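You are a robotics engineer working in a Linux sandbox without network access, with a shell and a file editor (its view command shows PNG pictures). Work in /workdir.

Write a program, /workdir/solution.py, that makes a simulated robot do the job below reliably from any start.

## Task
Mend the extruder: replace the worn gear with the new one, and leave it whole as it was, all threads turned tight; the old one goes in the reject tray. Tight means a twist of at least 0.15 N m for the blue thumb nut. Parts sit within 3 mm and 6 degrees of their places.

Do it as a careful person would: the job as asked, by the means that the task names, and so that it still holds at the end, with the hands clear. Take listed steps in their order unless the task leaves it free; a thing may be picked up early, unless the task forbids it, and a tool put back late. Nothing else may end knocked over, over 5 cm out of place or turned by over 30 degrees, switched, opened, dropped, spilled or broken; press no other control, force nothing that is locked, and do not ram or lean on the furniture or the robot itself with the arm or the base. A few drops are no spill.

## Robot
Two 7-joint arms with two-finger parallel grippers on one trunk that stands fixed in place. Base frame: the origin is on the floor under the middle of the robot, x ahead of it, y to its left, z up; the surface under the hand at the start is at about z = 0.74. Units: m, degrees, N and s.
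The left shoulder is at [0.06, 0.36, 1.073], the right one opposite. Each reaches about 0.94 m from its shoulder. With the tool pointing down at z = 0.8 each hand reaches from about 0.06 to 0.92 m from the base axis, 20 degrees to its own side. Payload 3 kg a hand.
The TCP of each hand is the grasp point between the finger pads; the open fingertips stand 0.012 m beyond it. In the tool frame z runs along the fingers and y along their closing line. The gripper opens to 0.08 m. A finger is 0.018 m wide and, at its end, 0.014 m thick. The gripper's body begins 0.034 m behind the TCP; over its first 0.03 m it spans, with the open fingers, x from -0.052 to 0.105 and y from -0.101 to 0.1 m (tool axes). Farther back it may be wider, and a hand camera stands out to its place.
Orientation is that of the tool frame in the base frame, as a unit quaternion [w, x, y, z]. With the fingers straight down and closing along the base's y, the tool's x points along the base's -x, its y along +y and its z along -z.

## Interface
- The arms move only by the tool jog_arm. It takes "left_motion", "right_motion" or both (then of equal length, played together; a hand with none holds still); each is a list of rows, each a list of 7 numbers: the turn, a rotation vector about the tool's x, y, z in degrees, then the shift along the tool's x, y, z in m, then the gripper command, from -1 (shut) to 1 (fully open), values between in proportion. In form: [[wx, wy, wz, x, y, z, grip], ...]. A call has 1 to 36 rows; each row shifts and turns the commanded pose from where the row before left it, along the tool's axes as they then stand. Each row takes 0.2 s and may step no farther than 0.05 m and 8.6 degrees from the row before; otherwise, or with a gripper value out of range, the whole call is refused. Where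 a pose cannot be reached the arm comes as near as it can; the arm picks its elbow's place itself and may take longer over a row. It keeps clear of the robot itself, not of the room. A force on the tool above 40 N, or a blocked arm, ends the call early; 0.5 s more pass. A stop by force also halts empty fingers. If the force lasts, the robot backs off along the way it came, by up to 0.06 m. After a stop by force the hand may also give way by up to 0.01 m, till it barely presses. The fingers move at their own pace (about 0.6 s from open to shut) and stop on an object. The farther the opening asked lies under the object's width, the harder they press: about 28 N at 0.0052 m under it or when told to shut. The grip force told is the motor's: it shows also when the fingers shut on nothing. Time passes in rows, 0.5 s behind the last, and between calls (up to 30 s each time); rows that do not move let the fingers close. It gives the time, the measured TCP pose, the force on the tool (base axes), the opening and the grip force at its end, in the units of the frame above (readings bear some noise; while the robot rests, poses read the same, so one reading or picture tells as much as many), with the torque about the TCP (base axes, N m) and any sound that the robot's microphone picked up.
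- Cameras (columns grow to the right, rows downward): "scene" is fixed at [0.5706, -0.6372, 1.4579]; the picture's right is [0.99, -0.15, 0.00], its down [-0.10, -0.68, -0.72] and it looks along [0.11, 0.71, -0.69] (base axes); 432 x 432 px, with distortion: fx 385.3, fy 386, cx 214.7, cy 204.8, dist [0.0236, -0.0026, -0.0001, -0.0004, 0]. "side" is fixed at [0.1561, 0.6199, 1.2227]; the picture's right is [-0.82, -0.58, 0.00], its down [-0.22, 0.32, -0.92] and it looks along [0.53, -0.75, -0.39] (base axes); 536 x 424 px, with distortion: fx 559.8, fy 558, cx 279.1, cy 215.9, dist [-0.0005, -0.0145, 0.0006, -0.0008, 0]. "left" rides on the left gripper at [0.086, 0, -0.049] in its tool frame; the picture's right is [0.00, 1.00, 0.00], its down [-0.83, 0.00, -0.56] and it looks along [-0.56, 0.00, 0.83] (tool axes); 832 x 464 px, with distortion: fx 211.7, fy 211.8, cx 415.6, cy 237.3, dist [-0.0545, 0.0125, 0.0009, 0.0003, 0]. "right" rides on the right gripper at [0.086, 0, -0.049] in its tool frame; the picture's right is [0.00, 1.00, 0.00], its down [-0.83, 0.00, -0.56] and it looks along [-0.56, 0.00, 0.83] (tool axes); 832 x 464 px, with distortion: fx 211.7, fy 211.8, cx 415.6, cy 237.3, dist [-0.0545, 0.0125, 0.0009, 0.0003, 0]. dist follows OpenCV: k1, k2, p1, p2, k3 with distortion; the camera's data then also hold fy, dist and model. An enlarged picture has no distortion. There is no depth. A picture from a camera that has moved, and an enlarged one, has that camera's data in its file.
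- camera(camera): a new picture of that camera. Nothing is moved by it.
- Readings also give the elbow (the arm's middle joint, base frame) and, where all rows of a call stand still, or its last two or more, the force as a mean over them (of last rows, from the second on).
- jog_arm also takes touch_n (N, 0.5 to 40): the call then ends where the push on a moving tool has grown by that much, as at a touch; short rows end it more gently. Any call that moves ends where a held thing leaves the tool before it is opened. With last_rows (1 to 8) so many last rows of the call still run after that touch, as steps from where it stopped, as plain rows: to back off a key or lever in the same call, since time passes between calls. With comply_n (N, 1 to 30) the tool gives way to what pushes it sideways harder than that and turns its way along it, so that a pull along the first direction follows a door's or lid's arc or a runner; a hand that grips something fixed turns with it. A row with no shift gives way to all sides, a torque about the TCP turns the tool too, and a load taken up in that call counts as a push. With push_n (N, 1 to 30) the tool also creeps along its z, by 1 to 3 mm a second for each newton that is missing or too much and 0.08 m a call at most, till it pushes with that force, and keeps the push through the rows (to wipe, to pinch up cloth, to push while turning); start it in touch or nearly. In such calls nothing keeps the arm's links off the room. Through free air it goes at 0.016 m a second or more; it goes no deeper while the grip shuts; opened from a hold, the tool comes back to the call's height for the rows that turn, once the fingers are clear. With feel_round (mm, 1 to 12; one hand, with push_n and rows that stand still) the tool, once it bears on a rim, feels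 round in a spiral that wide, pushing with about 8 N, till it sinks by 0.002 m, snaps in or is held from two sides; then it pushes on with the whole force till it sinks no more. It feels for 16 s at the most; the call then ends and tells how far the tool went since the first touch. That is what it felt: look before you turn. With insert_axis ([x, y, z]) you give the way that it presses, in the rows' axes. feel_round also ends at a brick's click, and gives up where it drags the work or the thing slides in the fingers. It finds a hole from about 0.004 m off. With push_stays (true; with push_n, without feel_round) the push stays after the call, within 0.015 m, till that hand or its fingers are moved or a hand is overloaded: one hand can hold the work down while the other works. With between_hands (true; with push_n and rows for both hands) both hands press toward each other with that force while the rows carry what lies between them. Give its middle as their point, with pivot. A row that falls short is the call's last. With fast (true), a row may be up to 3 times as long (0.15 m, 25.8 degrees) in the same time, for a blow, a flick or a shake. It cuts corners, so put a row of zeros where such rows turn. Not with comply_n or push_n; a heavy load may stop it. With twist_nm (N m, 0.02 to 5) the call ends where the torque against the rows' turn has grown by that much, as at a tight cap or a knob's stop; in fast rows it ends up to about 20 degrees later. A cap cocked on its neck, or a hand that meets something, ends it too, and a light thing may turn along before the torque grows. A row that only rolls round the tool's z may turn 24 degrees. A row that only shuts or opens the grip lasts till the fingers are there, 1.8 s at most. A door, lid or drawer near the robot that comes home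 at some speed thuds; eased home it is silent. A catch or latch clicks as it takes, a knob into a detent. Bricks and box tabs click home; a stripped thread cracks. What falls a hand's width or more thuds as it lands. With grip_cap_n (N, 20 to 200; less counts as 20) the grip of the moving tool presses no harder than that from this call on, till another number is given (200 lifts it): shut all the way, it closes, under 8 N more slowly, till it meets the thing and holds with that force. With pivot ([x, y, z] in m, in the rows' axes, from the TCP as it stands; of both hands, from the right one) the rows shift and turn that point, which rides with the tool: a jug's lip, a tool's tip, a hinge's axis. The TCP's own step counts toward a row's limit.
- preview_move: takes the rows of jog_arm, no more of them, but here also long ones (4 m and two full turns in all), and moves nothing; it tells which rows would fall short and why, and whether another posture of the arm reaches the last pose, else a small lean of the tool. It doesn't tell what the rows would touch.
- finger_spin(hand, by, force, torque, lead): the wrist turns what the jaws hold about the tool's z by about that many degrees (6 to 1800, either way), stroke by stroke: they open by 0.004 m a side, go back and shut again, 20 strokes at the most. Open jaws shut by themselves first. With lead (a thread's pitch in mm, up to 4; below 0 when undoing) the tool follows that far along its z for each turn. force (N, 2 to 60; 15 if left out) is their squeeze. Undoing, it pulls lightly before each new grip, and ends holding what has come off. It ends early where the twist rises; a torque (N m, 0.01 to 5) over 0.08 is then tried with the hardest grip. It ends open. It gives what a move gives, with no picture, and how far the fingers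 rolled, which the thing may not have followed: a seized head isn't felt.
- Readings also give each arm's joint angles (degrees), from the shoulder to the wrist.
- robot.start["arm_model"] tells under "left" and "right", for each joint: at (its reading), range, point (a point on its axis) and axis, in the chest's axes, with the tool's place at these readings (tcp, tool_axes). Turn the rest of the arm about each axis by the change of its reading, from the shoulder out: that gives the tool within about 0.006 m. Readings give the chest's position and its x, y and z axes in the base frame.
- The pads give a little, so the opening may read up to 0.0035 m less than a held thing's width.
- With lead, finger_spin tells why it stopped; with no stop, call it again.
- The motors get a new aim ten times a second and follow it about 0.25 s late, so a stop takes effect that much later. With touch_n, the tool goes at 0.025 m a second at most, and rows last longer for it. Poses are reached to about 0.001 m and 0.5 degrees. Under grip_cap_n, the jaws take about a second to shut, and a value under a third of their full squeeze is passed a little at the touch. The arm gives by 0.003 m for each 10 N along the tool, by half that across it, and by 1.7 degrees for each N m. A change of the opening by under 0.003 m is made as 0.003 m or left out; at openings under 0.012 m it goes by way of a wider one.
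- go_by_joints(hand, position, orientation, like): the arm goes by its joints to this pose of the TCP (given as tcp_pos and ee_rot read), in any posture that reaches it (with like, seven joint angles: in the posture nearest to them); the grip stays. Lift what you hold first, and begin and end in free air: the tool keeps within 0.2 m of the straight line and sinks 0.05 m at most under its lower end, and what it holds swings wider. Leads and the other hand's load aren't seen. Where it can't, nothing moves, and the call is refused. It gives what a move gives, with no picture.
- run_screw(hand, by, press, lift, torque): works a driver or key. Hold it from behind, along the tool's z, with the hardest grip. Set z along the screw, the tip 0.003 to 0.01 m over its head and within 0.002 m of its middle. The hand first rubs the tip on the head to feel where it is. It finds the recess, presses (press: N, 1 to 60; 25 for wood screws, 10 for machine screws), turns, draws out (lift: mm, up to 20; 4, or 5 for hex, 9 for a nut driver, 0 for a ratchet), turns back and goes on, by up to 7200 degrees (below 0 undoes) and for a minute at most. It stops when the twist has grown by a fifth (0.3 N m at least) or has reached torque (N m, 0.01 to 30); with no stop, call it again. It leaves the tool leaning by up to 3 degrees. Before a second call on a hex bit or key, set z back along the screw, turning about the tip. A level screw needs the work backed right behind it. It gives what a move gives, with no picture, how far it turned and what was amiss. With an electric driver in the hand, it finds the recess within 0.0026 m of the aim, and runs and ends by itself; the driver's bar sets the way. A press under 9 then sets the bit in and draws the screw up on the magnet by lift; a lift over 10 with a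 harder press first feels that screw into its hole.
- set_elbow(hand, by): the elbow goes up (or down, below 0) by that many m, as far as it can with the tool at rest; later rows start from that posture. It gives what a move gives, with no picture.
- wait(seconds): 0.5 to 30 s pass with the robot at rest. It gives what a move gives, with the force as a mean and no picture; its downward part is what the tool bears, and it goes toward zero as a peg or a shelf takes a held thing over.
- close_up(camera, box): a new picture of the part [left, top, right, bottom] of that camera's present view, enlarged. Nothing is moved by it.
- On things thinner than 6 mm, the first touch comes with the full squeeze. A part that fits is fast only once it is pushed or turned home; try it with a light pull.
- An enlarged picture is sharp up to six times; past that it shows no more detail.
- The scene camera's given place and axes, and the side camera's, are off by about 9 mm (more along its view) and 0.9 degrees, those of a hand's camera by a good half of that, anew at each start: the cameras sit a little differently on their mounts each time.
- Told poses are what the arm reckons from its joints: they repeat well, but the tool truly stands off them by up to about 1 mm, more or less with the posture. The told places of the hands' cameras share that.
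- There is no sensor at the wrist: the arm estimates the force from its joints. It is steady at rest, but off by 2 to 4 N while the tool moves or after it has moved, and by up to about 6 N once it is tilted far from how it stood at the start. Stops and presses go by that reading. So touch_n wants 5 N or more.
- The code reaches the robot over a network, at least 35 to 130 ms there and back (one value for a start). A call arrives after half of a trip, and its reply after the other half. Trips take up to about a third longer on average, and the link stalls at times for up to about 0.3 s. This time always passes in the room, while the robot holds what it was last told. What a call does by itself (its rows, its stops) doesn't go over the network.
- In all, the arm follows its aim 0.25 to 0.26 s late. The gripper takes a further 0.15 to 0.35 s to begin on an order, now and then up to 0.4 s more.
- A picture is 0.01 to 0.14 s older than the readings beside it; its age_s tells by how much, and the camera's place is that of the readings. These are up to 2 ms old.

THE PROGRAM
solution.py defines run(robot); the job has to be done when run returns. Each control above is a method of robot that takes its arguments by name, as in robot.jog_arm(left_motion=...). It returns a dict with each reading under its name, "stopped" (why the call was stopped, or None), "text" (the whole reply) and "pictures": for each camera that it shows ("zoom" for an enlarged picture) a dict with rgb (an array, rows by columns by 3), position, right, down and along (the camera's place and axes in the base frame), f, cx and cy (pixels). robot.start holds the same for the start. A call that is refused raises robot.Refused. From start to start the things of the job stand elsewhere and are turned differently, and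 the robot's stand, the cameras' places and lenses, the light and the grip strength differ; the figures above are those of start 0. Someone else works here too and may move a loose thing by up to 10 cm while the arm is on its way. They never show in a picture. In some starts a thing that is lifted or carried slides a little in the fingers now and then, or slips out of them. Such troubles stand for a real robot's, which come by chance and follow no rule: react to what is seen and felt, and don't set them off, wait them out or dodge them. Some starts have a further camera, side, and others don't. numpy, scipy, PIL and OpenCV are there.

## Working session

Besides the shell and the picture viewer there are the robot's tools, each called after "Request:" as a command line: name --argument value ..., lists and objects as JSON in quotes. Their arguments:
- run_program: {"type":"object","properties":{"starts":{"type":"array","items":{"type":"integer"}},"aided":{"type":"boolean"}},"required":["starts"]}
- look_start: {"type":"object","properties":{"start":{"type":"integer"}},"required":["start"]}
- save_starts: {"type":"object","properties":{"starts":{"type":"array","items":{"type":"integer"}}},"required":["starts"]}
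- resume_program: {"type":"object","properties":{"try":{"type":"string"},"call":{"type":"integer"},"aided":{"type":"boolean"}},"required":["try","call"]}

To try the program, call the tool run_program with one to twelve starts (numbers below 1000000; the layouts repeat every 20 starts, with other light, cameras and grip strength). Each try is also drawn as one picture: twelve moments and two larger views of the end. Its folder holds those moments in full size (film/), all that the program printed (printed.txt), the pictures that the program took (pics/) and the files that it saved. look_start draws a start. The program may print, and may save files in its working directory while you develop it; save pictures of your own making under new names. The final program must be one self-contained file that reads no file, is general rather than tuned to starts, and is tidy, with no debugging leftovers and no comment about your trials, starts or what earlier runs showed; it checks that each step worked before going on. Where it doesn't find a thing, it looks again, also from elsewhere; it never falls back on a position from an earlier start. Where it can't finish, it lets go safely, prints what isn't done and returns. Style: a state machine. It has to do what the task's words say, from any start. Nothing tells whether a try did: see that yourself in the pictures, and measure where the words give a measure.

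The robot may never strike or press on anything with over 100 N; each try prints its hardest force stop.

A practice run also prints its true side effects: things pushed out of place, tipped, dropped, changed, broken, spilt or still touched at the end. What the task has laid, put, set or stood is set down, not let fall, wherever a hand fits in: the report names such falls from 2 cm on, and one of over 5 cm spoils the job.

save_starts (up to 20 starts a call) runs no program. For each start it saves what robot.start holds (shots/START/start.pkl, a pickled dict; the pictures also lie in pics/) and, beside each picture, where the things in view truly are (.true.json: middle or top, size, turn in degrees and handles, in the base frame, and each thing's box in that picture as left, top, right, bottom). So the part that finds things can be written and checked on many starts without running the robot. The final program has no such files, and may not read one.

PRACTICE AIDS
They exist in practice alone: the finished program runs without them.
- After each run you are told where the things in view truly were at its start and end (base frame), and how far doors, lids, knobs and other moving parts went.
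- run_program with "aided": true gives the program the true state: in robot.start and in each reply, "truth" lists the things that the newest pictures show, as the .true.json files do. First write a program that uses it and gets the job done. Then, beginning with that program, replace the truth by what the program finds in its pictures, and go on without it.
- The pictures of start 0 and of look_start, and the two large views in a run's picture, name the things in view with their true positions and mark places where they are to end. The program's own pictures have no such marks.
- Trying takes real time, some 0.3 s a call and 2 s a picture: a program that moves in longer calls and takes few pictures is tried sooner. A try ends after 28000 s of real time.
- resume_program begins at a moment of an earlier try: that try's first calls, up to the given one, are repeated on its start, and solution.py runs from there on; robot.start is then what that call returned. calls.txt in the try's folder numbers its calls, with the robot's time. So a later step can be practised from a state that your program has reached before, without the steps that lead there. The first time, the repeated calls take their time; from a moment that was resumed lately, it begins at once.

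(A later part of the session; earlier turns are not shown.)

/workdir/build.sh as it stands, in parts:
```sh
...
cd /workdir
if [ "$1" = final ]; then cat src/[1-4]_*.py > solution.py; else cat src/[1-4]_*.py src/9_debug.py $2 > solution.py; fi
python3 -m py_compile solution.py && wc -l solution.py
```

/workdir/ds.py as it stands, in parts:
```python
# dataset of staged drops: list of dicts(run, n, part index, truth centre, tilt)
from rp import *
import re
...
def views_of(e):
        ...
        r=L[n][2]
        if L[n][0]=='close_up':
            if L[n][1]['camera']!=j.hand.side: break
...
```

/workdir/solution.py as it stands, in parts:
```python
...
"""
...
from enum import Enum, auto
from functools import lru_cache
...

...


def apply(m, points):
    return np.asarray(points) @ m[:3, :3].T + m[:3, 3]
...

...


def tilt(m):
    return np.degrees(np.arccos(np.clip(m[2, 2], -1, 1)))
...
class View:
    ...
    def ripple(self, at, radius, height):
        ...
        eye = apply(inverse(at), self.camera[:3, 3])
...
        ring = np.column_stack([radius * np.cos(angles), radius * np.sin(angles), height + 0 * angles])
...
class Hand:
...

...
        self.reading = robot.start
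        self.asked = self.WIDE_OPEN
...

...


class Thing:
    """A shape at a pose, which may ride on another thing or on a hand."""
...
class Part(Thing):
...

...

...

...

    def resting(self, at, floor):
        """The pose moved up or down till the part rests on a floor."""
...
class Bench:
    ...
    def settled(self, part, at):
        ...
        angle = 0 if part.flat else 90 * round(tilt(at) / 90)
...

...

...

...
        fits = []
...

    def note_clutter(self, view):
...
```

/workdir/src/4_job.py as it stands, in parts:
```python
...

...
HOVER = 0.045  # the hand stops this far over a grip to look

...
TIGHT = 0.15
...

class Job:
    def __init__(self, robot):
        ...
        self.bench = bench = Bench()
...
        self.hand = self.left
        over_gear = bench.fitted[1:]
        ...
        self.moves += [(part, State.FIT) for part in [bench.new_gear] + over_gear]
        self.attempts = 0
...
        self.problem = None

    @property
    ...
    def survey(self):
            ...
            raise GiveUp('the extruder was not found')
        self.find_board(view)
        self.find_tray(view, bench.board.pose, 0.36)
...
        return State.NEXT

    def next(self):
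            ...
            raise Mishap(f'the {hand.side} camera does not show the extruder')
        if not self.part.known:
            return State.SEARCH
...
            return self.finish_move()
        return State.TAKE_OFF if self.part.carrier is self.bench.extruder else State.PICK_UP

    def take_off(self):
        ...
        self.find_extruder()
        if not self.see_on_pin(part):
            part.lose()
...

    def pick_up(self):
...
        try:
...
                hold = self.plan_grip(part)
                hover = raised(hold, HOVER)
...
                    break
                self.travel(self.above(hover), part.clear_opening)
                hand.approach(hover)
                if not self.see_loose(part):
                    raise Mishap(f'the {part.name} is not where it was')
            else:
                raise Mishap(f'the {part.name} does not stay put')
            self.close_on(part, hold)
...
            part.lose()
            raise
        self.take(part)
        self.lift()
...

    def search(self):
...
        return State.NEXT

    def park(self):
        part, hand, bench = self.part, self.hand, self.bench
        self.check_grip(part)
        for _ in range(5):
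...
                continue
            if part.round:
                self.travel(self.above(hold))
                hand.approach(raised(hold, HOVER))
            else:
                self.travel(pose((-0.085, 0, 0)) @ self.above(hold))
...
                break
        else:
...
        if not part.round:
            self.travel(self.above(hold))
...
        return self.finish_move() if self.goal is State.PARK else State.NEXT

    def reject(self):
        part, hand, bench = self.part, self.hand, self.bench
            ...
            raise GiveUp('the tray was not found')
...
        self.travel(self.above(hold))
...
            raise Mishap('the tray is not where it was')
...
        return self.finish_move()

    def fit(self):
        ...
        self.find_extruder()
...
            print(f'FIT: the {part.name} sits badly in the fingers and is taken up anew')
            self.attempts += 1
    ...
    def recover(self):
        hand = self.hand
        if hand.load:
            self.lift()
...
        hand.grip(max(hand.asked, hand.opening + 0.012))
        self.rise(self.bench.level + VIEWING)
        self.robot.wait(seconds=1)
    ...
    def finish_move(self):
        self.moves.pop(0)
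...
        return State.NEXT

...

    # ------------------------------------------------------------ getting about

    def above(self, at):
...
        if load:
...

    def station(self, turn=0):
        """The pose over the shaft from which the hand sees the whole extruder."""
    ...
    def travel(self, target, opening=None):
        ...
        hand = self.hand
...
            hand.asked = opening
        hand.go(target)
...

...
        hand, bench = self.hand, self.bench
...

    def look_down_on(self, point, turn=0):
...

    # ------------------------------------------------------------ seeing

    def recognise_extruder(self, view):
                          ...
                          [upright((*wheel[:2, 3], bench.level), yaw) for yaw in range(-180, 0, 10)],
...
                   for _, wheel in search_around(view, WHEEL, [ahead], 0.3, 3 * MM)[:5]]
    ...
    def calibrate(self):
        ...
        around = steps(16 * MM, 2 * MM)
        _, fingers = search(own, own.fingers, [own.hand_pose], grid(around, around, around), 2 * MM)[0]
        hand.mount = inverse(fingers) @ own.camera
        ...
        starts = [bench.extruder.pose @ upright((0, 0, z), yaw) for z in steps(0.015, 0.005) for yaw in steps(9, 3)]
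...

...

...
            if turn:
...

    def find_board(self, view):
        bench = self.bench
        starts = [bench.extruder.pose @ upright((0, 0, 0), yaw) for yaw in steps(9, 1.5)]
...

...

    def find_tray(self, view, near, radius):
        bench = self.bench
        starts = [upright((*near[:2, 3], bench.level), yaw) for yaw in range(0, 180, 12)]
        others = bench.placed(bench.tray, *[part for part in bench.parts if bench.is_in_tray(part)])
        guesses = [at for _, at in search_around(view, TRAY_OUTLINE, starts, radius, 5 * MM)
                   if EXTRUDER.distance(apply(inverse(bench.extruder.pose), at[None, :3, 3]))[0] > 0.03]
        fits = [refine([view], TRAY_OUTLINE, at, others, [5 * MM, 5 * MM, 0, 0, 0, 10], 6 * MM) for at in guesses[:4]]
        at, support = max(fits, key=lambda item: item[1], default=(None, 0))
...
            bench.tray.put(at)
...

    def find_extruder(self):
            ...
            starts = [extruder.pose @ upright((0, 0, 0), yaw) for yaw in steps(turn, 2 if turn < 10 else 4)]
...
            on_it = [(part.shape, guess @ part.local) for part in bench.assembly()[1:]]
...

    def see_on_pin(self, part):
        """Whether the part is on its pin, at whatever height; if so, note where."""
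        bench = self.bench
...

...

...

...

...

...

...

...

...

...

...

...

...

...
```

```bash
cd /workdir && diff src_015/3_bench.py src/3_bench.py | head -150; python3 - <<'E'
from collections import Counter
import subprocess
print(open('/workdir/runs/'+sorted(__import__('os').listdir('/workdir/runs'))[-1]+'/printed.txt').read())
E
```

```text
15a16,19
>     @property
>     def position(self):
>         return self.pose[:3, 3]
> 
32c36
<     def __init__(self, name, shape, width, height, hold, seat, pin_top, fixing=None, yaw=0, period=30):
---
>     def __init__(self, name, shape, width, height, hold, seat, pin_top, fixing=None, yaw=0, period=30, flat=False):
34c38
<         self.width, self.height, self.hold, self.pin_top = width * MM, height * MM, hold * MM, pin_top * MM
---
>         self.width, self.height, self.hold = width * MM, height * MM, hold * MM
35a40
>         self.entry = (pin_top + height / 2 - seat[2]) * MM  # the height over the seat at which it meets the pin
38a44
>         self.flat = flat  # it is the same either way up, and does not stay on its edge
40c46,62
<         self.entry = self.pin_top + self.height / 2 - self.seat[2, 3]  # height over the seat where it meets the pin
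---
>         self.room = hand_bulk(self.clear_opening)  # what the hand takes up as it comes for the part
> 
>     def ways_to_lie(self):
>         if not self.round:
>             return [upright((0, 0, 0), yaw) for yaw in range(0, 180, 6)]
>         toppled = [UPSIDE_DOWN] + [leaned(upright((0, 0, 0), yaw), 90) for yaw in range(0, 360, 45)]
>         return [np.eye(4)] + ([] if self.flat else toppled)
> 
>     def resting(self, at, floor):
>         """The pose moved up or down till the part rests on a floor."""
>         return raised(at, floor - self.shape.bottom(at))
> 
>     def release_pose(self, local, point, yaw, lean):
>         """The hand's pose at a yaw and a lean that has the part over a point, and it or the hand down at its level."""
>         hold = leaned(upright((0, 0, 0), yaw), lean)
>         bottom = min(self.shape.bottom(hold @ local), self.room.bottom(hold))
>         return pose(point - [*(hold @ local)[:2, 3], bottom]) @ hold
52,53c74,75
<         self.bearing = Part('bearing', BEARING, 22, 7, 9.5, (0, 0, 73.5), 103)
<         self.cover = Part('cover', COVER, 36, 8, 9, (0, 0, 82), 103, period=180)
---
>         self.bearing = Part('bearing', BEARING, 22, 7, 9.5, (0, 0, 73.5), 103, flat=True)
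>         self.cover = Part('cover', COVER, 36, 8, 9, (0, 0, 82), 103, period=180, flat=True)
60c82,83
<         self.cells = grid(steps(0.37, self.CELL), steps(0.145, self.CELL)).reshape(371, 145, 3)
---
>         xs, ys = (steps(half, self.CELL) for half in BOARD.corners.max(axis=0)[:2])
>         self.cells = grid(xs, ys).reshape(len(xs), len(ys), 3)
67c90
<         return self.extruder.pose[2, 3] if self.extruder.known else TABLE + BOARD_THICKNESS
---
>         return self.extruder.position[2] if self.extruder.known else TABLE + BOARD_THICKNESS
82a106,119
>     def is_in_tray(self, part):
>         offset = apply(inverse(self.tray.pose), part.position)
>         return part.known and part.carrier is None and (abs(offset) < TRAY.corners.max(axis=0)).all()
> 
>     def settled(self, part, at):
>         """The nearest pose in which a loose part lies steadily on the level face under it."""
>         plumb = at[:3, 3] - np.outer(np.arange(0, 0.1, 0.5 * MM), (0, 0, 1))
>         floor = self.level - BOARD_THICKNESS
>         for shape, where in self.placed(part) + [(BOARD, self.board.pose)]:
>             floor = plumb[shape.distance(apply(inverse(where), plumb)) < 0.25 * MM, 2].max(initial=floor)
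>         angle = 0 if part.flat else 90 * round(tilt(at) / 90)
>         yaw = np.degrees(np.arctan2(at[1, 2], at[0, 2])) if angle == 90 else heading(at)
>         return part.resting(leaned(upright(at[:3, 3], yaw), angle), floor)
> 
102,117c139,153
<     def under_fingers(self, hand_pose, opening, margin):
<         """The board's cells that lie under the open fingers."""
<         x, y, _ = np.moveaxis(apply(inverse(upright(hand_pose[:3, 3], heading(hand_pose))) @ self.board.pose, self.cells), -1, 0)
<         return (abs(x) < 0.009 + margin) & (abs(abs(y) - opening / 2 - 0.007) < 0.007 + margin)
< 
<     def under(self, part, at, margin):
<         """The board's cells that lie under a part."""
<         x, y, _ = np.moveaxis(apply(inverse(at) @ self.board.pose, self.cells), -1, 0)
<         length, width, _ = part.shape.corners.max(axis=0)
<         return np.hypot(x, y) < length + margin if part.round else (abs(x) < length + margin) & (abs(y) < width + margin)
< 
<     def clearance(self, hand_pose, opening, *skipped):
<         """How near the hand comes to a known thing on its way down to a pose."""
<         bulk = hand_bulk(round(opening, 3))
<         near = [(shape, at) for shape, at in self.placed(*skipped) if apart(at, hand_pose) < 0.25]
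<         return min([1] + [gap(bulk, raised(hand_pose, lift), *item) for item in near for lift in (0, 0.02, 0.04)])
---
>     def under(self, shape, at, margin):
>         """The board's cells that a placed shape stands on or comes low over."""
>         points = apply(inverse(at) @ self.board.pose, self.cells + [0, 0, 6 * MM])
>         near = np.linalg.norm(points, axis=-1) < np.linalg.norm(shape.corners, axis=1).max() + 2 * margin
>         near[near] = shape.distance(points[near]) < margin
>         return near
> 
>     def footprint(self, part, at, hold, margin):
>         """The board's cells that a part at a pose and the hand round it need."""
>         return self.under(part.shape, at, margin) | self.under(part.room, hold, margin)
> 
>     def clearance(self, part, hold):
>         """How near the hand comes to a known thing on its way down to hold a part."""
>         near = [(shape, at) for shape, at in self.placed(part) if apart(at, hold) < 0.35]
>         return min([1] + [gap(part.room, raised(hold, lift), *item) for item in near for lift in (0, 0.02, 0.04)])
122c158
<         corners = apply(hand_pose, hand_bulk(0.08).corners) - self.board.pose[:3, 3]
---
>         corners = apply(hand_pose, hand_bulk(Hand.WIDE_OPEN).corners) - self.board.position
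125,129c161,167
<     def fits_at(self, part, at, margin):
<         """Whether the part and the fingers round it have bare board at this pose."""
<         hold = raised(at, part.hold)
<         room = self.under(part, at, margin) | self.under_fingers(hold, part.clear_opening, margin)
<         return self.bare[room].all() and self.clearance(hold, part.clear_opening, part) > margin
---
>     def has_room(self, part, hold, margin):
>         """Whether the held part and the hand have bare board at this pose of the hand."""
>         needed = self.footprint(part, hold @ part.local, hold, margin)
>         return self.bare[needed].all() and self.clearance(part, hold) > margin
> 
>     def parking_pose(self, part, hand):
>         """The hand's pose for setting the held part down near the extruder, as upright as the hand can lean it.
131,132c169,170
<     def parking_place(self, part, hand):
<         """The bare place nearest to the extruder, on the hand's side, that leaves room to take up every part."""
---
>         Where the board allows it, this leaves room to take up the other parts and to set the cover down.
>         """
135,139c173,177
<             if other.known and other.carrier is None and other is not part:
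<                 taken |= self.under(other, other.pose, 0.008)
<                 taken |= self.under_fingers(other.pose, other.clear_opening, 0.002)
<         if part is not self.cover and self.cover.carrier is self.extruder:
<             reserved = self.place_among(taken, self.cover, hand, farthest=True)
---
>             if other.known and other.carrier is None:
>                 taken |= self.footprint(other, other.pose, raised(other.pose, other.hold), 0.005)
>         if self.cover.carrier is self.extruder:
>             local = pose((0, 0, -self.cover.hold))
>             reserved = self.pose_among(taken, self.cover, local, 0, hand, farthest=True)
141,144c179,183
<                 taken |= self.under(self.cover, reserved, 0.008)
<                 taken |= self.under_fingers(reserved, self.cover.clear_opening, 0.002)
<         place = self.place_among(taken, part, hand)
<         return place if place is not None else self.place_among(~self.bare, part, hand)
---
>                 taken |= self.footprint(self.cover, reserved @ local, reserved, 0.005)
>         lean = np.clip(-pitch_of(part.local), *RELEASE_LEANS)
>         poses = (self.pose_among(cells, part, part.local, share * lean, hand)
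>                  for share in (1, 0.7, 0) for cells in (taken, ~self.bare))
>         return next((hold for hold in poses if hold is not None), None)
146c185,186
<     def place_among(self, taken, part, hand, farthest=False):
---
feed whee #35 lean 89 [([9, 145, 15], 90)]
thumb nut #92 lean 97 [([59, 7, 7], 0)]
thumb nut #151 lean 93 [([-38, 139, 12], 90)]
cover #184 lean 48 [([31, 184, 14], 35)]
bearing #208 lean 69 [([-39, 161, 3], 0)]
worn gear #243 lean 78 [([22, -168, 7], 180)]
PICK_UP: the new gear is not where it was
```

```bash
cd /workdir && python3 - <<'E'
import re
def sub(path, old, new, count=1):
    s=open(path).read()
    assert s.count(old)>=1, (path, old[:60])
    assert count!=1 or s.count(old)==1, ('many', old[:60])
    open(path,'w').write(s.replace(old,new))
def method(path, name, new):
    s=open(path).read()
    m=re.search(r'    def %s\(.*?(?=\n    def |\n    @|\n    # ---|\n\n\ndef |\Z)'%name, s, re.S)
    assert m, name
    open(path,'w').write(s[:m.start()]+new.strip('\n')+('\n' if new.strip() else '')+s[m.end()+(0 if new.strip() else 1):])
G,H,B,J=['src/%s.py'%n for n in ('1_geom','2_hand','3_bench','4_job')]

# ---- geometry
sub(G,'''def tilt(m):''','''def azimuth(v):
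    return np.degrees(np.arctan2(v[1], v[0]))


def tilt(m):''')
sub(G,'''def apply(m, points):''','''def turned(m, turn):
    """The pose turned where it is, by a rotation vector in the base's axes."""
    return nudged(m, (0, 0, 0, *(np.asarray(turn) @ m[:3, :3])))


def apply(m, points):''')
sub(G,'''        angles = np.arctan2(eye[1], eye[0]) + np.radians(steps(60, 1.5))''','''        angles = np.radians(azimuth(eye) + steps(60, 1.5))''')

# ---- hand
sub(H,'''    def __init__(self, robot, side, yaws, home_yaw):
        self.robot, self.side, self.yaws, self.home_yaw = robot, side, yaws, home_yaw
''','''    def __init__(self, robot, side, yaws, home_yaw, turns):
        self.robot, self.side = robot, side
        self.yaws, self.home_yaw = yaws, home_yaw  # the range of its yaw, and the yaw at which it usually works
        self.turns = turns  # the turns from that yaw at which it looks at things from different sides
''')

# ---- bench
sub(B,'''class Thing:''','''GRIP_LEANS = (0, -12, 20, -24, 44)  # about the hand's y; with these the fingertips are still its lowest points
RELEASE_LEANS = (-34, 44)


class Thing:''')
sub(B,'''    def resting(self, at, floor):''','''    def has_heading(self, at):
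        """Whether a turn about the vertical changes the part's outline at this pose."""
        return not self.round or 15 < tilt(at) < 165

    def ways_to_hold(self):
        """The hand's poses at which the fingers close squarely on the loose part, just clear of what it lies on."""
        at = self.pose
        along = at[:3, 2 if self.round and self.has_heading(at) else 0]
        for yaw in azimuth(along) + np.arange(0, 360, 180 if self.has_heading(at) else self.period):
            for lean in GRIP_LEANS:
                hold = leaned(upright(self.position, yaw), lean)
                usual = self.hold if lean == 0 and tilt(at) < 15 else 0
                yield raised(hold, max(usual, self.shape.bottom(at) + 1 * MM - self.room.bottom(hold)))

    def resting(self, at, floor):''')
sub(B,'''        yaw = np.degrees(np.arctan2(at[1, 2], at[0, 2])) if angle == 90 else heading(at)
        return part.resting(leaned(upright(at[:3, 3], yaw), angle), floor)
''','''        return part.resting(leaned(upright(at[:3, 3], azimuth(at[:3, 2 if angle == 90 else 0])), angle), floor)

    def is_vacant(self, part, at):
        """Whether a part at this pose would be clear of the other known things."""
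        return all(gap(part.shape, at, *other) > -3 * MM for other in self.placed(part))

    def places_to_search(self, part):
        """Points all over the board, beside it and on the extruder; those near where the part last was come first."""
        places = [(*part.position[:2], self.level), *apply(self.board.pose, grid(steps(0.3, 0.15), steps(0.15, 0.15))),
                  *(self.extruder.position + [0, 0, top] for top in (PLATE_TOP, COVER_TOP))]
        return sorted(np.array(places), key=lambda place: np.linalg.norm((place - part.position)[:2]))

    def locate(self, views, part, near):
        """The pose of a loose part near a point, however it lies, that fits two views best; and its support."""
        first, second = views
        shape, others = part.shape, self.placed(part)
        ways = [pose(near) @ way for way in part.ways_to_lie()]
        guesses = [at for _, at in search(first, shape, ways, square(12 * MM, 2 * MM), 2 * MM)[:4]]
        tipped = [turned(guesses[0], turn) for turn in grid(steps(30, 15), steps(30, 15), steps(4, 4))]
        guesses += [at for _, at in search(first, shape, tipped, square(4 * MM, 1.3 * MM), 1.3 * MM)[:2]]
        fits = []
        for at in guesses:
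            free = [3 * MM] * 3 + [8] * 3
            at, _ = refine([first], shape, at, [], free)
            line_of_sight = np.outer(steps(0.03, 1 * MM), unit(at[:3, 3] - first.camera[:3, 3]))
            _, at = search(second, shape, [at], line_of_sight, 1.5 * MM)[0]
            for reach in (2.5 * MM, 1.5 * MM):
                at, support = refine(views, shape, at, others, free, reach)
            fits.append((at, support - 0.1))
            for lying in [at] + ([] if part.flat else [at @ UPSIDE_DOWN]):
                steady = [2 * MM, 2 * MM, 0.3 * MM, 0, 0, 5 * part.has_heading(at)]
                fits.append(refine(views, shape, self.settled(part, lying), others, steady))
        at, support = max(fits, key=lambda fit: fit[1])
        if part is self.new_gear and second.ripple(at, 9.2 * MM, 4 * MM) > second.ripple(at, 9.2 * MM, -4 * MM):
            at = at @ UPSIDE_DOWN  # its ends differ by the teeth alone, which belong at the bottom
        return at, support * self.is_vacant(part, at)
''')
sub(B,'''        near = [(shape, at) for shape, at in self.placed(part) if apart(at, hold) < 0.35]
        return min([1] + [gap(part.room, raised(hold, lift), *item) for item in near for lift in (0, 0.02, 0.04)])
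''','''        near = [(shape, at) for shape, at in self.placed(part) if apart(at, hold) < 0.35]
        lifts = np.arange(0, 0.07, 0.02)
        return min([1] + [gap(part.room, raised(hold, lift), *item) for item in near for lift in lifts])
''')

# ---- job
sub(J,'''# Heights of the TCP over the board.
CARRYING, VIEWING, OVERVIEW, RESTING = 0.14, 0.155, 0.21, 0.35
''','''CARRYING = 0.127  # the height over the board of the lowest point of a travelling hand and its load
VIEWING, OVERVIEW, RESTING = 0.155, 0.21, 0.35  # heights of the TCP over the board
''')
sub(J,'ATTEMPTS = 8','ATTEMPTS = 10')
sub(J,'''        self.left = Hand(robot, 'left', (-200, 70), -90)
        self.right = Hand(robot, 'right', (-170, 100), 90)
''','''        self.left = Hand(robot, 'left', (-200, 70), -90, (0, -90, 90))
        self.right = Hand(robot, 'right', (-170, 100), 90, (0, -60, -120))
''')
sub(J,'''        self.attempts = 0
        self.problem = None
''','''        self.attempts = 0
        self.failed_holds = []
        self.problem = None
''')
sub(J,'''        views = [self.look_down_on(bench.extruder.pose[:3, 3] + [x, y, 0]) for x, y in ((0, 0.18), (0, 0.28))]
        for view in views:
            if not bench.new_gear.known:
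                self.spot(view, bench.new_gear)
        for view in views:
            bench.note_clutter(view)
        return State.NEXT
''','''        bench.new_gear.local = pose((0, 0.2, 0)) @ bench.extruder.pose  # where the search for it begins
        self.look_for(bench.new_gear)
        self.scan_board()
        return State.NEXT
''')
sub(J,'''        if not self.part.known:
            return State.SEARCH
''','''        if not self.part.known:
            return State.SEARCH
        if self.goal is State.REJECT and self.bench.is_in_tray(self.part) and self.attempts > ATTEMPTS / 2:
            print(f'NEXT: the {self.part.name} is left as it lies in the tray')
            return self.finish_move()
''')
method(J,'pick_up','''
    def pick_up(self):
        part, hand, hold = self.part, self.hand, None
        try:
            for looks in range(4):
                hold = self.plan_grip(part)
                hover = raised(hold, HOVER)
                if looks and hand.is_at(hover, 0.015, 10):
                    break
                self.travel(self.above(hover), part.clear_opening)
                hand.approach(hover)
                if not self.see_loose(part):
                    raise Mishap(f'the {part.name} is not where it was')
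            else:
                raise Mishap(f'the {part.name} does not stay put')
            self.close_on(part, hold)
        except Mishap:
            self.failed_holds += [] if hold is None else [hold]
            part.lose()
            raise
        self.take(part)
        self.lift()
        return self.use_of_load()
''')
method(J,'search','''
    def search(self):
        self.look_for(self.part)
        return State.NEXT
''')
method(J,'park','''
    def park(self):
        part, hand, bench = self.part, self.hand, self.bench
        self.check_grip(part)
        for _ in range(5):
            hold = bench.parking_pose(part, hand)
            if hold is None:
                self.scan_board()
                continue
            if part.round:
                self.travel(self.above(hold))
                hand.approach(raised(hold, HOVER))
            else:
                self.travel(pose((-0.085, 0, 0)) @ self.above(hold))
            bench.note_clutter(hand.look(apply(hold @ part.local, part.shape.corners), 0.045))
            if bench.has_room(part, hold, 0.003):
                break
        else:
            raise Mishap(f'there is no bare place for the {part.name}')
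        if not part.round:
            self.travel(self.above(hold))
        self.set_down(part, hold)
        if tilt(part.pose) > 15:
            raise Mishap(f'the {part.name} does not stand upright yet')
        return self.finish_move() if self.goal is State.PARK else State.NEXT
''')
sub(J,'''        place = self.place_in_tray(part)
        self.travel(self.above(place @ inverse(part.local)))
        hand.approach(raised(place @ inverse(part.local), HOVER + 0.015))
        if not self.find_tray(hand.look(), bench.tray.pose, 0) or apart(self.place_in_tray(part), place) > 0.01:
            raise Mishap('the tray is not where it was')
        self.set_down(part, place)
        return self.finish_move()
''','''        middle = bench.tray.pose
        hold = part.release_pose(part.local, middle[:3, 3] + [0, 0, TRAY_FLOOR], hand.home_yaw, 0)
        self.travel(self.above(hold))
        hand.approach(raised(hold, HOVER + 0.015))
        if not self.find_tray(hand.look(), middle, 0) or apart(bench.tray.pose, middle) > 0.01:
            raise Mishap('the tray is not where it was')
        self.set_down(part, hold)
        if not bench.is_in_tray(part):
            raise Mishap(f'the {part.name} is not in the tray')
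        return self.finish_move()
''')
sub(J,'''        self.check_grip(part)
        if tilt(part.local) > (3 if part.fixing == 'thread' else 6) or np.hypot(*part.local[:2, 3]) > 3 * MM \\
                or not -4 * MM < part.local[2, 3] + part.hold < 1.2 * MM:
''','''        if not self.check_grip(part) or not part.sits_well():
''')
sub(B,'''    def resting(self, at, floor):''','''    def sits_well(self):
        """Whether the part sits so squarely in the fingers that it can be fitted."""
        x, y, z = self.local[:3, 3]
        square_enough = tilt(self.local) < (3 if self.fixing == 'thread' else 6)
        return square_enough and np.hypot(x, y) < 3 * MM and -4 * MM < z + self.hold < 1.2 * MM

    def resting(self, at, floor):''')
sub(J,'''            return self.goal if self.attempts % 2 else State.PARK
''','''            return State.PARK if self.goal is State.FIT and self.attempts % 2 == 0 else self.use_of_load()
''')
sub(J,'''        self.moves.pop(0)
        self.attempts = 0
        return State.NEXT
''','''        self.moves.pop(0)
        self.attempts, self.failed_holds = 0, []
        return State.NEXT

    def use_of_load(self):
        """A part that is held at a slant has to be stood up before it is fitted."""
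        return State.PARK if self.goal is State.FIT and tilt(self.part.local) > 10 else self.goal
''')
method(J,'above','''
    def above(self, at):
        """The same pose of the hand at the height for carrying."""
        bottom, load = hand_bulk(Hand.WIDE_OPEN).bottom(at), self.hand.load
        if load:
            bottom = min(bottom, load.shape.bottom(at @ load.local))
        return raised(at, self.bench.level + CARRYING - bottom)
''')
sub(J,'''        self.rise(min(target[2, 3], self.bench.level + CARRYING))
        if opening:
''','''        self.rise(min(target[2, 3], self.above(hand.pose)[2, 3]))
        if opening and not hand.load:
''')
method(J,'look_down_on','''
    def hover_over(self, point, height, ahead, turn):
        """Have a point below the hand and so far ahead of it, as nearly as the arm and the board's far edge allow."""
        hand, bench = self.hand, self.bench
        at = hand.within_reach(upright((*point[:2], bench.level + height), hand.home_yaw + turn) @ pose((-ahead, 0, 0)))
        self.travel(pose((-bench.overhang(at), 0, 0)) @ at, Hand.WIDE_OPEN)

    def look_down_on(self, point, turn=0):
        self.hover_over(point, OVERVIEW, -0.02, turn)
        return self.hand.look(point + square(0.12, 0.12), 0)
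''')
sub(J,'''search(own, [(own.fingers, np.eye(4))], [own.hand_pose]''','''search(own, own.fingers, [own.hand_pose]''')
sub(J,'''        for turn in (0, -90, 90) if hand is self.left else (0, -60, -120):''','''        for turn in hand.turns:''')
sub(J,'''        near = steps(6 * MM, 3 * MM)
''','')
sub(J,'''                          grid(near, near), 4 * MM)[0]''','''                          square(6 * MM, 3 * MM), 4 * MM)[0]''')
sub(J,'''        around = steps(0.021, 3 * MM)
        bench.extruder.put(search(views[0], members, starts, grid(around, around), 3 * MM)[0][1])''','''        bench.extruder.put(search(views[0], members, starts, square(0.021, 3 * MM), 3 * MM)[0][1])''')
method(J,'find_board','''
    def find_board(self, view):
        bench = self.bench
        starts = [bench.extruder.pose @ upright((0, 0, 0), yaw) for yaw in steps(9, 1.5)]
        _, guess = search(view, BOARD_OUTLINE, starts, square(0.1, 4 * MM), 4 * MM)[0]
        bench.board.put(refine([view], BOARD_OUTLINE, guess, bench.placed(), [5 * MM, 5 * MM, 0, 0, 0, 2], 6 * MM)[0])

    def scan_board(self):
        """Note where there is room to set parts down."""
        for y in (0.28, 0.18):
            self.bench.note_clutter(self.look_down_on(self.bench.extruder.position + [0, y, 0]))
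''')
sub(J,'''if self.is_in_tray(part)])
        guesses = [at for _, at in search_around(view, TRAY, starts''','''if bench.is_in_tray(part)])
        guesses = [at for _, at in search_around(view, TRAY_OUTLINE, starts''')
sub(J,'''refine([view], TRAY, at,''','''refine([view], TRAY_OUTLINE, at,''')
sub(J,'''            around = steps(shift, pitch)
            _, guess = search(view, bench.assembly_members(), starts, grid(around, around), pitch, others)[0]''','''            _, guess = search(view, bench.assembly_members(), starts, square(shift, pitch), pitch, others)[0]''')
method(J,'see_on_pin','''
    def see_on_pin(self, part):
        """Whether the part is on its pin, at whatever height; if so, note where."""
        bench = self.bench
        seat, others = bench.extruder.pose @ part.seat, bench.placed(part)
        starts = [raised(seat, z) for z in np.arange(-1 * MM, part.entry + 1 * MM, 1 * MM)]
        view = self.hand.look(np.concatenate([apply(at, part.shape.corners) for at in (seat, starts[-1])]), 0.005)
        _, guess = search(view, part.shape, starts, np.zeros((1, 3)), 1.5 * MM, others)[0]
        spread = [0.4 * MM, 0.4 * MM, 2 * MM, 1, 1, 0 if part.round else 1]
        at, support = max((refine([view], part.shape, start, others, spread, 1.5 * MM) for start in (seat, guess)),
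                          key=lambda fit: fit[1])
        face = grid((-0.3, 0.3), (-0.3, 0.3)) * part.width + [0, 0, part.height / 2]
        red, green, _ = np.median(view.colours(apply(at, face)), axis=0)
        found = support > GOOD and red < 2 * green + 10  # not the bare red plate
        if found:
            part.put(at, bench.extruder)
        return found
''')
method(J,'is_in_tray','')
method(J,'see_loose','''
    def see_loose(self, part):
        """Whether a loose part is still about where it was; if so, note where, and what is round it."""
        bench = self.bench
        view = self.hand.look(part.corners(), 0.022)
        others, play = bench.placed(part), 2 * part.has_heading(part.pose)
        starts = [turned(part.pose, (0, 0, yaw)) for yaw in steps(3 * play, 2)]
        _, guess = search(view, part.shape, starts, square(0.012, 1.2 * MM), 1.2 * MM, others)[0]
        at, support = refine([view], part.shape, guess, others, [2 * MM, 2 * MM, 0.3 * MM, 0, 0, play])
        found = support > (GOOD if tilt(at) < 15 else FAIR)
        if found:
            part.put(at)
            bench.note_clutter(view)
        return found
''')
method(J,'spot','''
    def look_for(self, part):
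        """Look for a part on its pin if it last was near that, and all over the bench; then from other sides."""
        bench = self.bench
        for turn in self.hand.turns:
            if np.linalg.norm((part.position - bench.extruder.position)[:2]) < 0.08:
                self.travel(self.station(turn), Hand.WIDE_OPEN)
                self.find_extruder()
                if self.see_on_pin(part):
                    return
            for place in bench.places_to_search(part):
                with suppress(OutOfReach):
                    if any(self.size_up(part, at, turn) for at in self.spot(part, place, turn)):
                        return
        raise GiveUp(f'the {part.name} was not found')

    def spot(self, part, place, turn):
        """The few poses round a place, and at its level, at which something looks like the part."""
        starts = [part.resting(pose(place) @ way, place[2]) for way in part.ways_to_lie()]
        guesses = []
        for score, at in search_around(self.look_down_on(place, turn), part.shape, starts, 0.12, 2.5 * MM):
            if score < FAIR or len(guesses) == 3:
                break
            if all(apart(at, other) > 0.015 for other in guesses) and self.bench.is_vacant(part, raised(at, 8 * MM)):
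                guesses.append(at)
        return guesses

    def size_up(self, part, guess, turn=0):
        """Whether a loose part is near a pose, seen from above and at a slant; if so, note just how it lies."""
        views = []
        for ahead in (-0.06, 0.07):
            self.hover_over(guess[:3, 3], VIEWING, ahead, turn)
            views.append(self.hand.look(apply(guess, part.shape.corners), 0.025))
        at, support = self.bench.locate(views, part, guess[:3, 3])
        if support > GOOD:
            part.put(at)
            self.bench.note_clutter(views[0])
        return support > GOOD
''')
method(J,'check_grip','''
    def check_grip(self, part):
        """Whether the part can be made out in the fingers; if so, note how it sits there."""
        hand = self.hand
        view = hand.look(part.corners(), 0.008)
        starts = [leaned(part.pose, angle) for angle in steps(18, 3)]
        spread = [2 * MM, 0.3 * MM, 1.5 * MM, 0.7, 3, 0 if part.round else 1]
        at, support = refine([view], part.shape, part.pose, [], spread, 1.5 * MM, hand.pose)
        for way in ((0.55, 0, 0.85), (0, 0, 1), (1, 0, 0)):  # across the line of sight, down, sideways
            shifts = np.outer(steps(9 * MM, 0.5 * MM), hand.pose[:3, :3] @ way)
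            _, guess = search(view, part.shape, starts, shifts, 1 * MM)[0]
            slid, slid_support = refine([view], part.shape, guess, [], spread, 1.5 * MM, hand.pose)
            if slid_support > support + 0.1:
                at, support = slid, slid_support
        if support > FAIR:
            part.put(at, hand)
        return support > FAIR
''')
method(J,'plan_grip','''
    def plan_grip(self, part):
        """The way to hold a loose part that is least awkward and keeps the hand clear of other things."""
        bench = self.bench
        options = [(self.awkwardness(part, hold), hold) for hold in part.ways_to_hold()
                   if self.hand.can_turn_to(heading(hold)) and gap(part.room, hold, BOARD, bench.board.pose) > 0]
        least, best = np.inf, None
        for cost, hold in sorted(options, key=lambda option: option[0]):
            if cost >= least:
                break
            room = bench.clearance(part, hold)
            clutter = bench.cluttered[bench.under(part.room, hold, 0.002)].sum()
            cost += 30 * min(clutter, 10) + 4e4 * max(0, 0.005 - room)
            if room > 0 and cost < least:
                least, best = cost, hold
        if best is None:
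            raise Mishap(f'the {part.name} lies where the hand does not fit')
        return best

    def awkwardness(self, part, hold):
        """What speaks against a hold, counted in degrees of turn from the usual one."""
        turn = wrap(heading(hold) - heading(self.station()) - heading(part.seat))
        pitch = pitch_of(inverse(hold) @ part.pose)
        slant_left = 0 if self.goal is State.REJECT else abs(pitch + np.clip(-pitch, *RELEASE_LEANS))
        failures = sum(is_near(hold, failed, 0.015, 10) for failed in self.failed_holds)
        overhang = max(0, self.bench.overhang(hold) - 0.025)
        return abs(turn) + 20 * tilt(hold) + 40 * slant_left + 500 * failures + 1e4 * overhang
''')
sub(J,'''pose((local[0, 3], 0, local[2, 3]))''','''pose((local[0, 3], 0, local[2, 3]), (0, pitch_of(local), 0))''')
sub(J,'''        hand = self.hand
        if hand.position[2] < self.bench.level + CARRYING - 3 * MM and hand.feel(self.above(hand.pose), 9):
''','''        hand, high = self.hand, self.above(self.hand.pose)
        if hand.position[2] < high[2, 3] - 3 * MM and hand.feel(high, 9):
''')
method(J,'set_down','''
    def set_down(self, part, hold):
        """Lower the part till it stands, let go, and see that it stays there.

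        A part that the hand can't bring upright is let go just over the surface, to tip over onto a steady face.
        """
        hand = self.hand
        stands = tilt(hold @ part.local) < 5 and part.shape.bottom(hold @ part.local) < part.room.bottom(hold) + 2 * MM
        hand.approach(raised(hold, 12 * MM))
        if not hand.feel(raised(hold, (-8 if stands else 2) * MM), 5, hand.CREEP) and stands:
            raise Mishap(f'the {part.name} did not come to stand')
        self.let_go(part, None)
        part.put(self.bench.settled(part, part.pose))
        self.rise(hold[2, 3] + HOVER)
        if not (stands and self.see_loose(part) or self.size_up(part, part.pose)):
            part.lose()
            raise Mishap(f'the {part.name} is not where it was set down')
''')
method(J,'place_in_tray','')
sub(J,'''        hand, bench = self.hand, self.bench
        place = bench.parking_place(part, hand)
        if place is not None:
            self.lift()
            self.travel(self.above(place))
''','''        hand = self.hand
        hold = self.bench.parking_pose(part, hand)
        if hold is not None:
            self.lift()
            self.travel(self.above(hold))
''')
sub(J,'''GOOD = 0.6  # the support from which an outline counts as seen''','''GOOD, FAIR = 0.6, 0.45  # the support from which an outline counts as seen; the same where seeing is hard''')
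sub(J,'''        if support > 0.45:
            bench.tray.put(at)
        return support > 0.45''','''        if support > FAIR:
            bench.tray.put(at)
        return support > FAIR''')
sub(G,'''from enum import''','''from contextlib import suppress
from enum import''')

D='src/9_debug.py'
sub(D,"""_wrap('spot', lambda j, v, p: _err(j, p))""","""_wrap('size_up', lambda j, p, *a: _err(j, p))""")
sub(D,"""('yaws', 'home_yaw')""","""('yaws', 'home_yaw', 'turns')""")
E
./build.sh && sed -n 1,30p src/4_job.py >/dev/null && awk 'length>120{print FILENAME": "FNR}' src/[1-4]_*.py; python3 -m pyflakes solution.py 2>/dev/null | head
```

```text
1763 solution.py
```

```bash
cd /workdir && cat > v4.py <<'E'
from ds import *
import sys
import rp; rp.adjust=rp._adjust
D=dataset()
for e in D[int(sys.argv[1])::2]:
    j,part,V=views_of(e); t0=time.time()
    if len(V)<5: continue
    v=V[4]; eye=v.camera[:3,3]; zc=j.bench.level+part.height/2+0.002
    c=eye+(e['centre']-eye)*(zc-eye[2])/(e['centre'][2]-eye[2])+[0.002,-0.002,0]
    at,s=j.bench.locate([V[2],V[3]],part,c)
    tt=min(e['tilt'],180-e['tilt']) if part.flat else e['tilt']
    bad=abs(tilt(at)-tt)>8 or np.linalg.norm(at[:3,3]-e['centre'])>0.003 or s<GOOD
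    print(e['name'],e['tilt'],e['run'][4:],'tilt %.0f'%tilt(at),'err',np.round((at[:3,3]-e['centre'])*1e3,1),'s %.2f'%s,'%.1fs'%(time.time()-t0),'BAD' if bad else '',flush=True)
E
export OMP_NUM_THREADS=1 OPENBLAS_NUM_THREADS=1; (python3 v4.py 0 > /tmp/a0 2>&1 &  python3 v4.py 1 > /tmp/a1 2>&1; wait); cat /tmp/a0 /tmp/a1 | sort | cut -c1-120
```

```text
bearing 0 start1 tilt 0 err [ 0.1 -0.2  0.3] s 0.83 0.3s 
bearing 0 start9 tilt 0 err [-0.9  0.3  0.2] s 0.91 0.3s 
bearing 10 start11 tilt 10 err [-0.4 -0.6  0.4] s 0.78 0.3s 
bearing 139 start4 tilt 0 err [ 0.3  0.9 -5.8] s 0.67 0.4s BAD
bearing 180 start14 tilt 0 err [0.4 0.8 1.6] s 0.81 0.4s 
bearing 180 start16 tilt 0 err [0.7 0.6 0.1] s 0.93 0.3s 
bearing 180 start2 tilt 0 err [-0.2  0.3  0.1] s 0.91 0.3s 
bearing 180 start6 tilt 0 err [-0.3 -0.1  0.8] s 0.91 0.4s 
bearing 33 start12 tilt 34 err [ 0.9 -0.1  1.4] s 0.84 0.3s 
cover 0 start4 tilt 0 err [ 0.4 -0.5  0.2] s 0.93 1.3s 
cover 0 start6 tilt 0 err [-0.1 -0.1  0. ] s 0.98 1.6s 
cover 10 start11 tilt 9 err [-0.   0.1 -0.6] s 0.89 1.8s 
cover 10 start8 tilt 10 err [ 0.2  0.5 -0.8] s 0.90 1.1s 
cover 13 start1 tilt 14 err [ 0.4 -0.4  0.9] s 0.85 1.2s 
cover 24 start16 tilt 24 err [ 0.3 -0.8  0. ] s 0.90 1.3s 
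cover 26 start12 tilt 27 err [ 0.6 -0.8  1.4] s 0.90 1.3s 
cover 30 start2 tilt 31 err [ 0.1  0.4 -0.4] s 0.90 1.2s 
cover 33 start0 tilt 33 err [ 0.1  0.1 -0. ] s 0.90 1.0s 
cover 35 start9 tilt 37 err [-0.4  0.9  1. ] s 0.89 1.0s 
cover 9 start14 tilt 9 err [-0.   0.3  1.6] s 0.90 1.3s 
feed whee 0 start0 tilt 0 err [0.5 0.6 0.3] s 0.93 1.0s 
feed whee 0 start11 tilt 0 err [ 0.7 -0.  -0. ] s 0.91 0.7s 
feed whee 0 start2 tilt 0 err [0.1 0.6 0.2] s 0.93 0.8s 
feed whee 0 start4 tilt 0 err [ 0.8 -0.4 -0.1] s 0.95 0.8s 
feed whee 0 start8 tilt 0 err [ 0.6  1.1 -0.1] s 0.93 0.8s 
feed whee 180 start12 tilt 180 err [-0.  -0.5  0.1] s 0.88 0.8s 
feed whee 180 start14 tilt 180 err [0.3 0.1 1. ] s 0.95 0.9s 
feed whee 180 start15 tilt 180 err [-0.   0.3 -0.2] s 0.89 0.9s 
feed whee 180 start16 tilt 180 err [ 0.2  0.7 -0.2] s 0.92 1.0s 
feed whee 90 start6 tilt 90 err [ 0.  -0.2  0.3] s 0.99 1.0s 
feed whee 90 start9 tilt 90 err [0.4 0.5 0.1] s 1.00 0.8s 
new gear 0 start0 tilt 0 err [-0.2  0.   0.2] s 0.83 0.6s 
new gear 180 start6 tilt 180 err [-0.7  0.1 -0. ] s 0.90 0.6s 
new gear 90 start16 tilt 90 err [-0.2 -0.1  0.4] s 0.91 0.8s 
new gear 90 start4 tilt 90 err [-0.5  0.7  0.4] s 0.92 0.8s 
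thumb nut 0 start0 tilt 0 err [-0.7  0.4 -0. ] s 0.95 1.1s 
thumb nut 0 start11 tilt 0 err [ 0.4  0.3 -0.2] s 0.95 1.1s 
thumb nut 0 start14 tilt 0 err [-0.1 -0.4  1. ] s 0.90 1.1s 
thumb nut 0 start14 tilt 0 err [-0.4 -0.5  0.9] s 0.94 1.1s 
thumb nut 0 start4 tilt 0 err [ 0.5 -0.8 -0.2] s 0.92 1.3s 
thumb nut 0 start6 tilt 0 err [-0.3  0.8  0.2] s 0.93 1.3s 
thumb nut 0 start8 tilt 0 err [ 0.3  0.6 -0.1] s 0.93 0.8s 
thumb nut 0 start8 tilt 0 err [-0.2  1.7  0.3] s 0.94 0.8s 
thumb nut 0 start9 tilt 0 err [0.6 1.1 0.2] s 0.88 0.9s 
thumb nut 180 start0 tilt 180 err [0.2 0.7 0.1] s 0.91 1.2s 
thumb nut 180 start1 tilt 180 err [ 0.2 -0.5  0.2] s 0.83 0.8s 
thumb nut 180 start15 tilt 180 err [0.5 0.6 0.2] s 0.76 0.9s 
thumb nut 180 start2 tilt 180 err [ 0.  -0.3  0. ] s 0.87 1.2s 
thumb nut 180 start4 tilt 180 err [ 0.4  0.4 -0.1] s 0.87 0.9s 
thumb nut 180 start6 tilt 180 err [-0.1 -0.4  0.2] s 0.83 1.4s 
thumb nut 28 start11 tilt 28 err [ 0.4 -0.2 -0.5] s 0.85 0.8s 
thumb nut 90 start1 tilt 90 err [ 0.1 -0.  -0.1] s 0.82 1.2s 
thumb nut 90 start12 tilt 90 err [-0.2 -0.1  2.4] s 0.65 0.9s 
thumb nut 90 start12 tilt 90 err [0.6 0.4 0.8] s 0.96 1.3s 
thumb nut 90 start15 tilt 90 err [ 0.6  0.8 -0.3] s 0.87 0.8s 
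thumb nut 90 start16 tilt 90 err [ 0.3 -0.4  0.1] s 0.92 1.2s 
thumb nut 90 start16 tilt 90 err [ 0.6 -0.1 -0.4] s 0.83 0.9s 
thumb nut 90 start2 tilt 90 err [ 0.3  0.8 -0.2] s 0.81 0.8s 
thumb nut 90 start9 tilt 90 err [-0.2  0.8 -0.3] s 0.86 0.8s 
worn gear 0 start16 tilt 90 err [-6.7  1.2  1.3] s 0.00 0.6s BAD
worn gear 0 start2 tilt 0 err [0.6 0.6 0.1] s 0.98 0.9s 
worn gear 180 start0 tilt 180 err [-0.2  1.2  0.8] s 0.98 1.2s 
worn gear 180 start9 tilt 4 err [1.2 0.8 3.4] s 0.83 0.7s BAD
worn gear 90 start1 tilt 90 err [-0.1  1.3  0.1] s 0.84 0.9s 
worn gear 90 start11 tilt 90 err [-0.9  0.5  0.7] s 0.83 0.8s 
worn gear 90 start12 tilt 90 err [-0.   1.   0.8] s 0.85 0.9s 
worn gear 90 start15 tilt 90 err [0.2 0.2 0.1] s 0.77 0.7s 
worn gear 90 start4 tilt 90 err [-0.7  0.1  0.4] s 0.87 0.8s 
worn gear 90 start6 tilt 90 err [ 0.5 -0.4  0.6] s 0.77 1.0s 
worn gear 90 start8 tilt 90 err [1.  0.9 0.8] s 0.85 0.7s 
```

```bash
cd /workdir && cat > v5.py <<'E'
from ds import *
import rp; rp.adjust=rp._adjust
ims=[];tags=[]
for e in dataset():
    if (e['name'],e['run'][4:]) not in (('bearing','start4'),('worn gear','start16'),('worn gear','start9')): continue
    j,part,V=views_of(e)
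    print(e['name'],e['centre']-j.bench.extruder.position, j.bench.tray.known, j.bench.tray.position-j.bench.extruder.position)
    for v in V[2:5]: ims.append(crop(v,e['centre'],0.035,260)); tags.append(e['name']+e['run'][4:])
sheet(ims,cols=3,tags=tags)
E
python3 v5.py
cat > v6.py <<'E'
# see_on_pin for parts that are absent / present, from recorded station views
from rp import *
import rp,sys; rp.adjust=rp._adjust
from collections import defaultdict
R=defaultdict(list)
for d in sorted(glob.glob('runs/015_*'))[int(sys.argv[1])::2]:
    run=os.path.basename(d); L=calls(run)
    for s in snaps(run):
        if s[1] not in('see_on_pin','find_extruder') or L[s[0]+1][0]!='close_up': continue
        j,ps=job_at(run,s); b=j.bench
        if j.hand.load or j.hand.side!='left' or abs(j.hand.position[2]-b.level-VIEWING)>0.003: continue
        v=View(dec(L[s[0]+1][2])['pictures']['zoom'],j.hand)
        truth=L[s[0]+1][2]['truth']
        if s[1]=='see_on_pin': cands=ps
        else:
            b.extruder.put(find(run,s[0]+1,'see_on_pin')[3]['things'][0][1]['local']) if any(q[0]==s[0]+1 and q[1]=='see_on_pin' for q in snaps(run)) else None
            order=[b.new_gear,b.bearing,b.cover,*b.nuts,b.wheel]
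            cands=[p for p in order if p.carrier is not b.extruder][:1]
            if b.worn_gear.carrier is b.extruder: cands=[p for p in order[1:] if p.carrier is not b.extruder][:1]
        for part in cands:
            seat, others = b.extruder.pose @ part.seat, b.placed(part)
            starts = [raised(seat, z) for z in np.arange(-1 * MM, part.entry + 1 * MM, 1 * MM)]
            _, guess = search(v, part.shape, starts, np.zeros((1, 3)), 1.5 * MM, others)[0]
            spread = [0.4 * MM, 0.4 * MM, 2 * MM, 1, 1, 0 if part.round else 1]
            at, support = max((refine([v], part.shape, start, others, spread, 1.5 * MM) for start in (seat, guess)), key=lambda fit: fit[1])
            face = grid((-0.3, 0.3), (-0.3, 0.3)) * part.width + [0, 0, part.height / 2]
            red, green, _ = np.median(v.colours(apply(at, face)), axis=0)
            there=any(t['name']==_TN[part.name] and np.linalg.norm(np.array(t['centre'])-seat[:3,3])<0.012 for t in truth)
            R[part.name,there].append((support,red/(green+5)))
for k in sorted(R):
    a=np.array(R[k]); print(k,len(a),'support',np.sort(a[:,0])[[0,1,-2,-1]] if len(a)>1 else a,'red',a[:,1].min().round(2),a[:,1].max().round(2))
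E
sed -i 's/^from rp import \*$/from rp import *\nfrom rp import _TN/' v6.py
export OMP_NUM_THREADS=1 OPENBLAS_NUM_THREADS=1; (python3 v6.py 0 > /tmp/a0 2>&1 &  python3 v6.py 1 > /tmp/a1 2>&1; wait); cat /tmp/a0 /tmp/a1 | sort
```

```text
worn gear [ 0.   -0.03  0.02] True [-0.07 -0.24 -0.  ]
bearing [0.01 0.24 0.01] True [-0.07 -0.24 -0.  ]
worn gear [ 0.02 -0.17  0.01] True [-0.07 -0.24 -0.  ]
('bearing', False) 4 support [0.32 0.32 0.35 0.37] red 1.01 1.04
('bearing', False) 6 support [0.32 0.32 0.36 0.4 ] red 0.99 1.13
('bearing', True) 12 support [0.99 0.99 1.   1.  ] red 0.9 0.97
('bearing', True) 8 support [0.98 0.99 1.   1.  ] red 0.9 0.94
('cover', False) 14 support [0.54 0.55 0.62 0.62] red 0.97 1.55
('cover', False) 17 support [0.57 0.58 0.64 0.65] red 1.04 1.32
('cover', True) 13 support [0.99 1.   1.   1.  ] red 0.94 1.04
('cover', True) 17 support [0.99 0.99 1.   1.  ] red 0.93 1.07
('feed wheel', False) 10 support [0.2  0.2  0.31 0.37] red 0.94 1.02
('feed wheel', False) 18 support [0.16 0.21 0.39 0.41] red 0.93 0.99
('feed wheel', True) 14 support [0.91 0.95 1.   1.  ] red 1.08 1.18
('feed wheel', True) 16 support [0.95 0.98 1.   1.  ] red 1.07 1.15
('new gear', True) 4 support [0.93 0.94 0.94 0.97] red 1.05 1.08
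('new gear', True) 6 support [0.92 0.93 0.95 0.96] red 1.04 1.1
('thumb nut', False) 26 support [0.03 0.03 0.13 0.14] red 0.88 0.99
('thumb nut', False) 33 support [0.02 0.03 0.32 0.32] red 0.89 1.81
('thumb nut', True) 27 support [0.92 0.92 1.   1.  ] red 0.47 0.62
('thumb nut', True) 40 support [0.92 0.93 1.   1.  ] red 0.47 0.66
```

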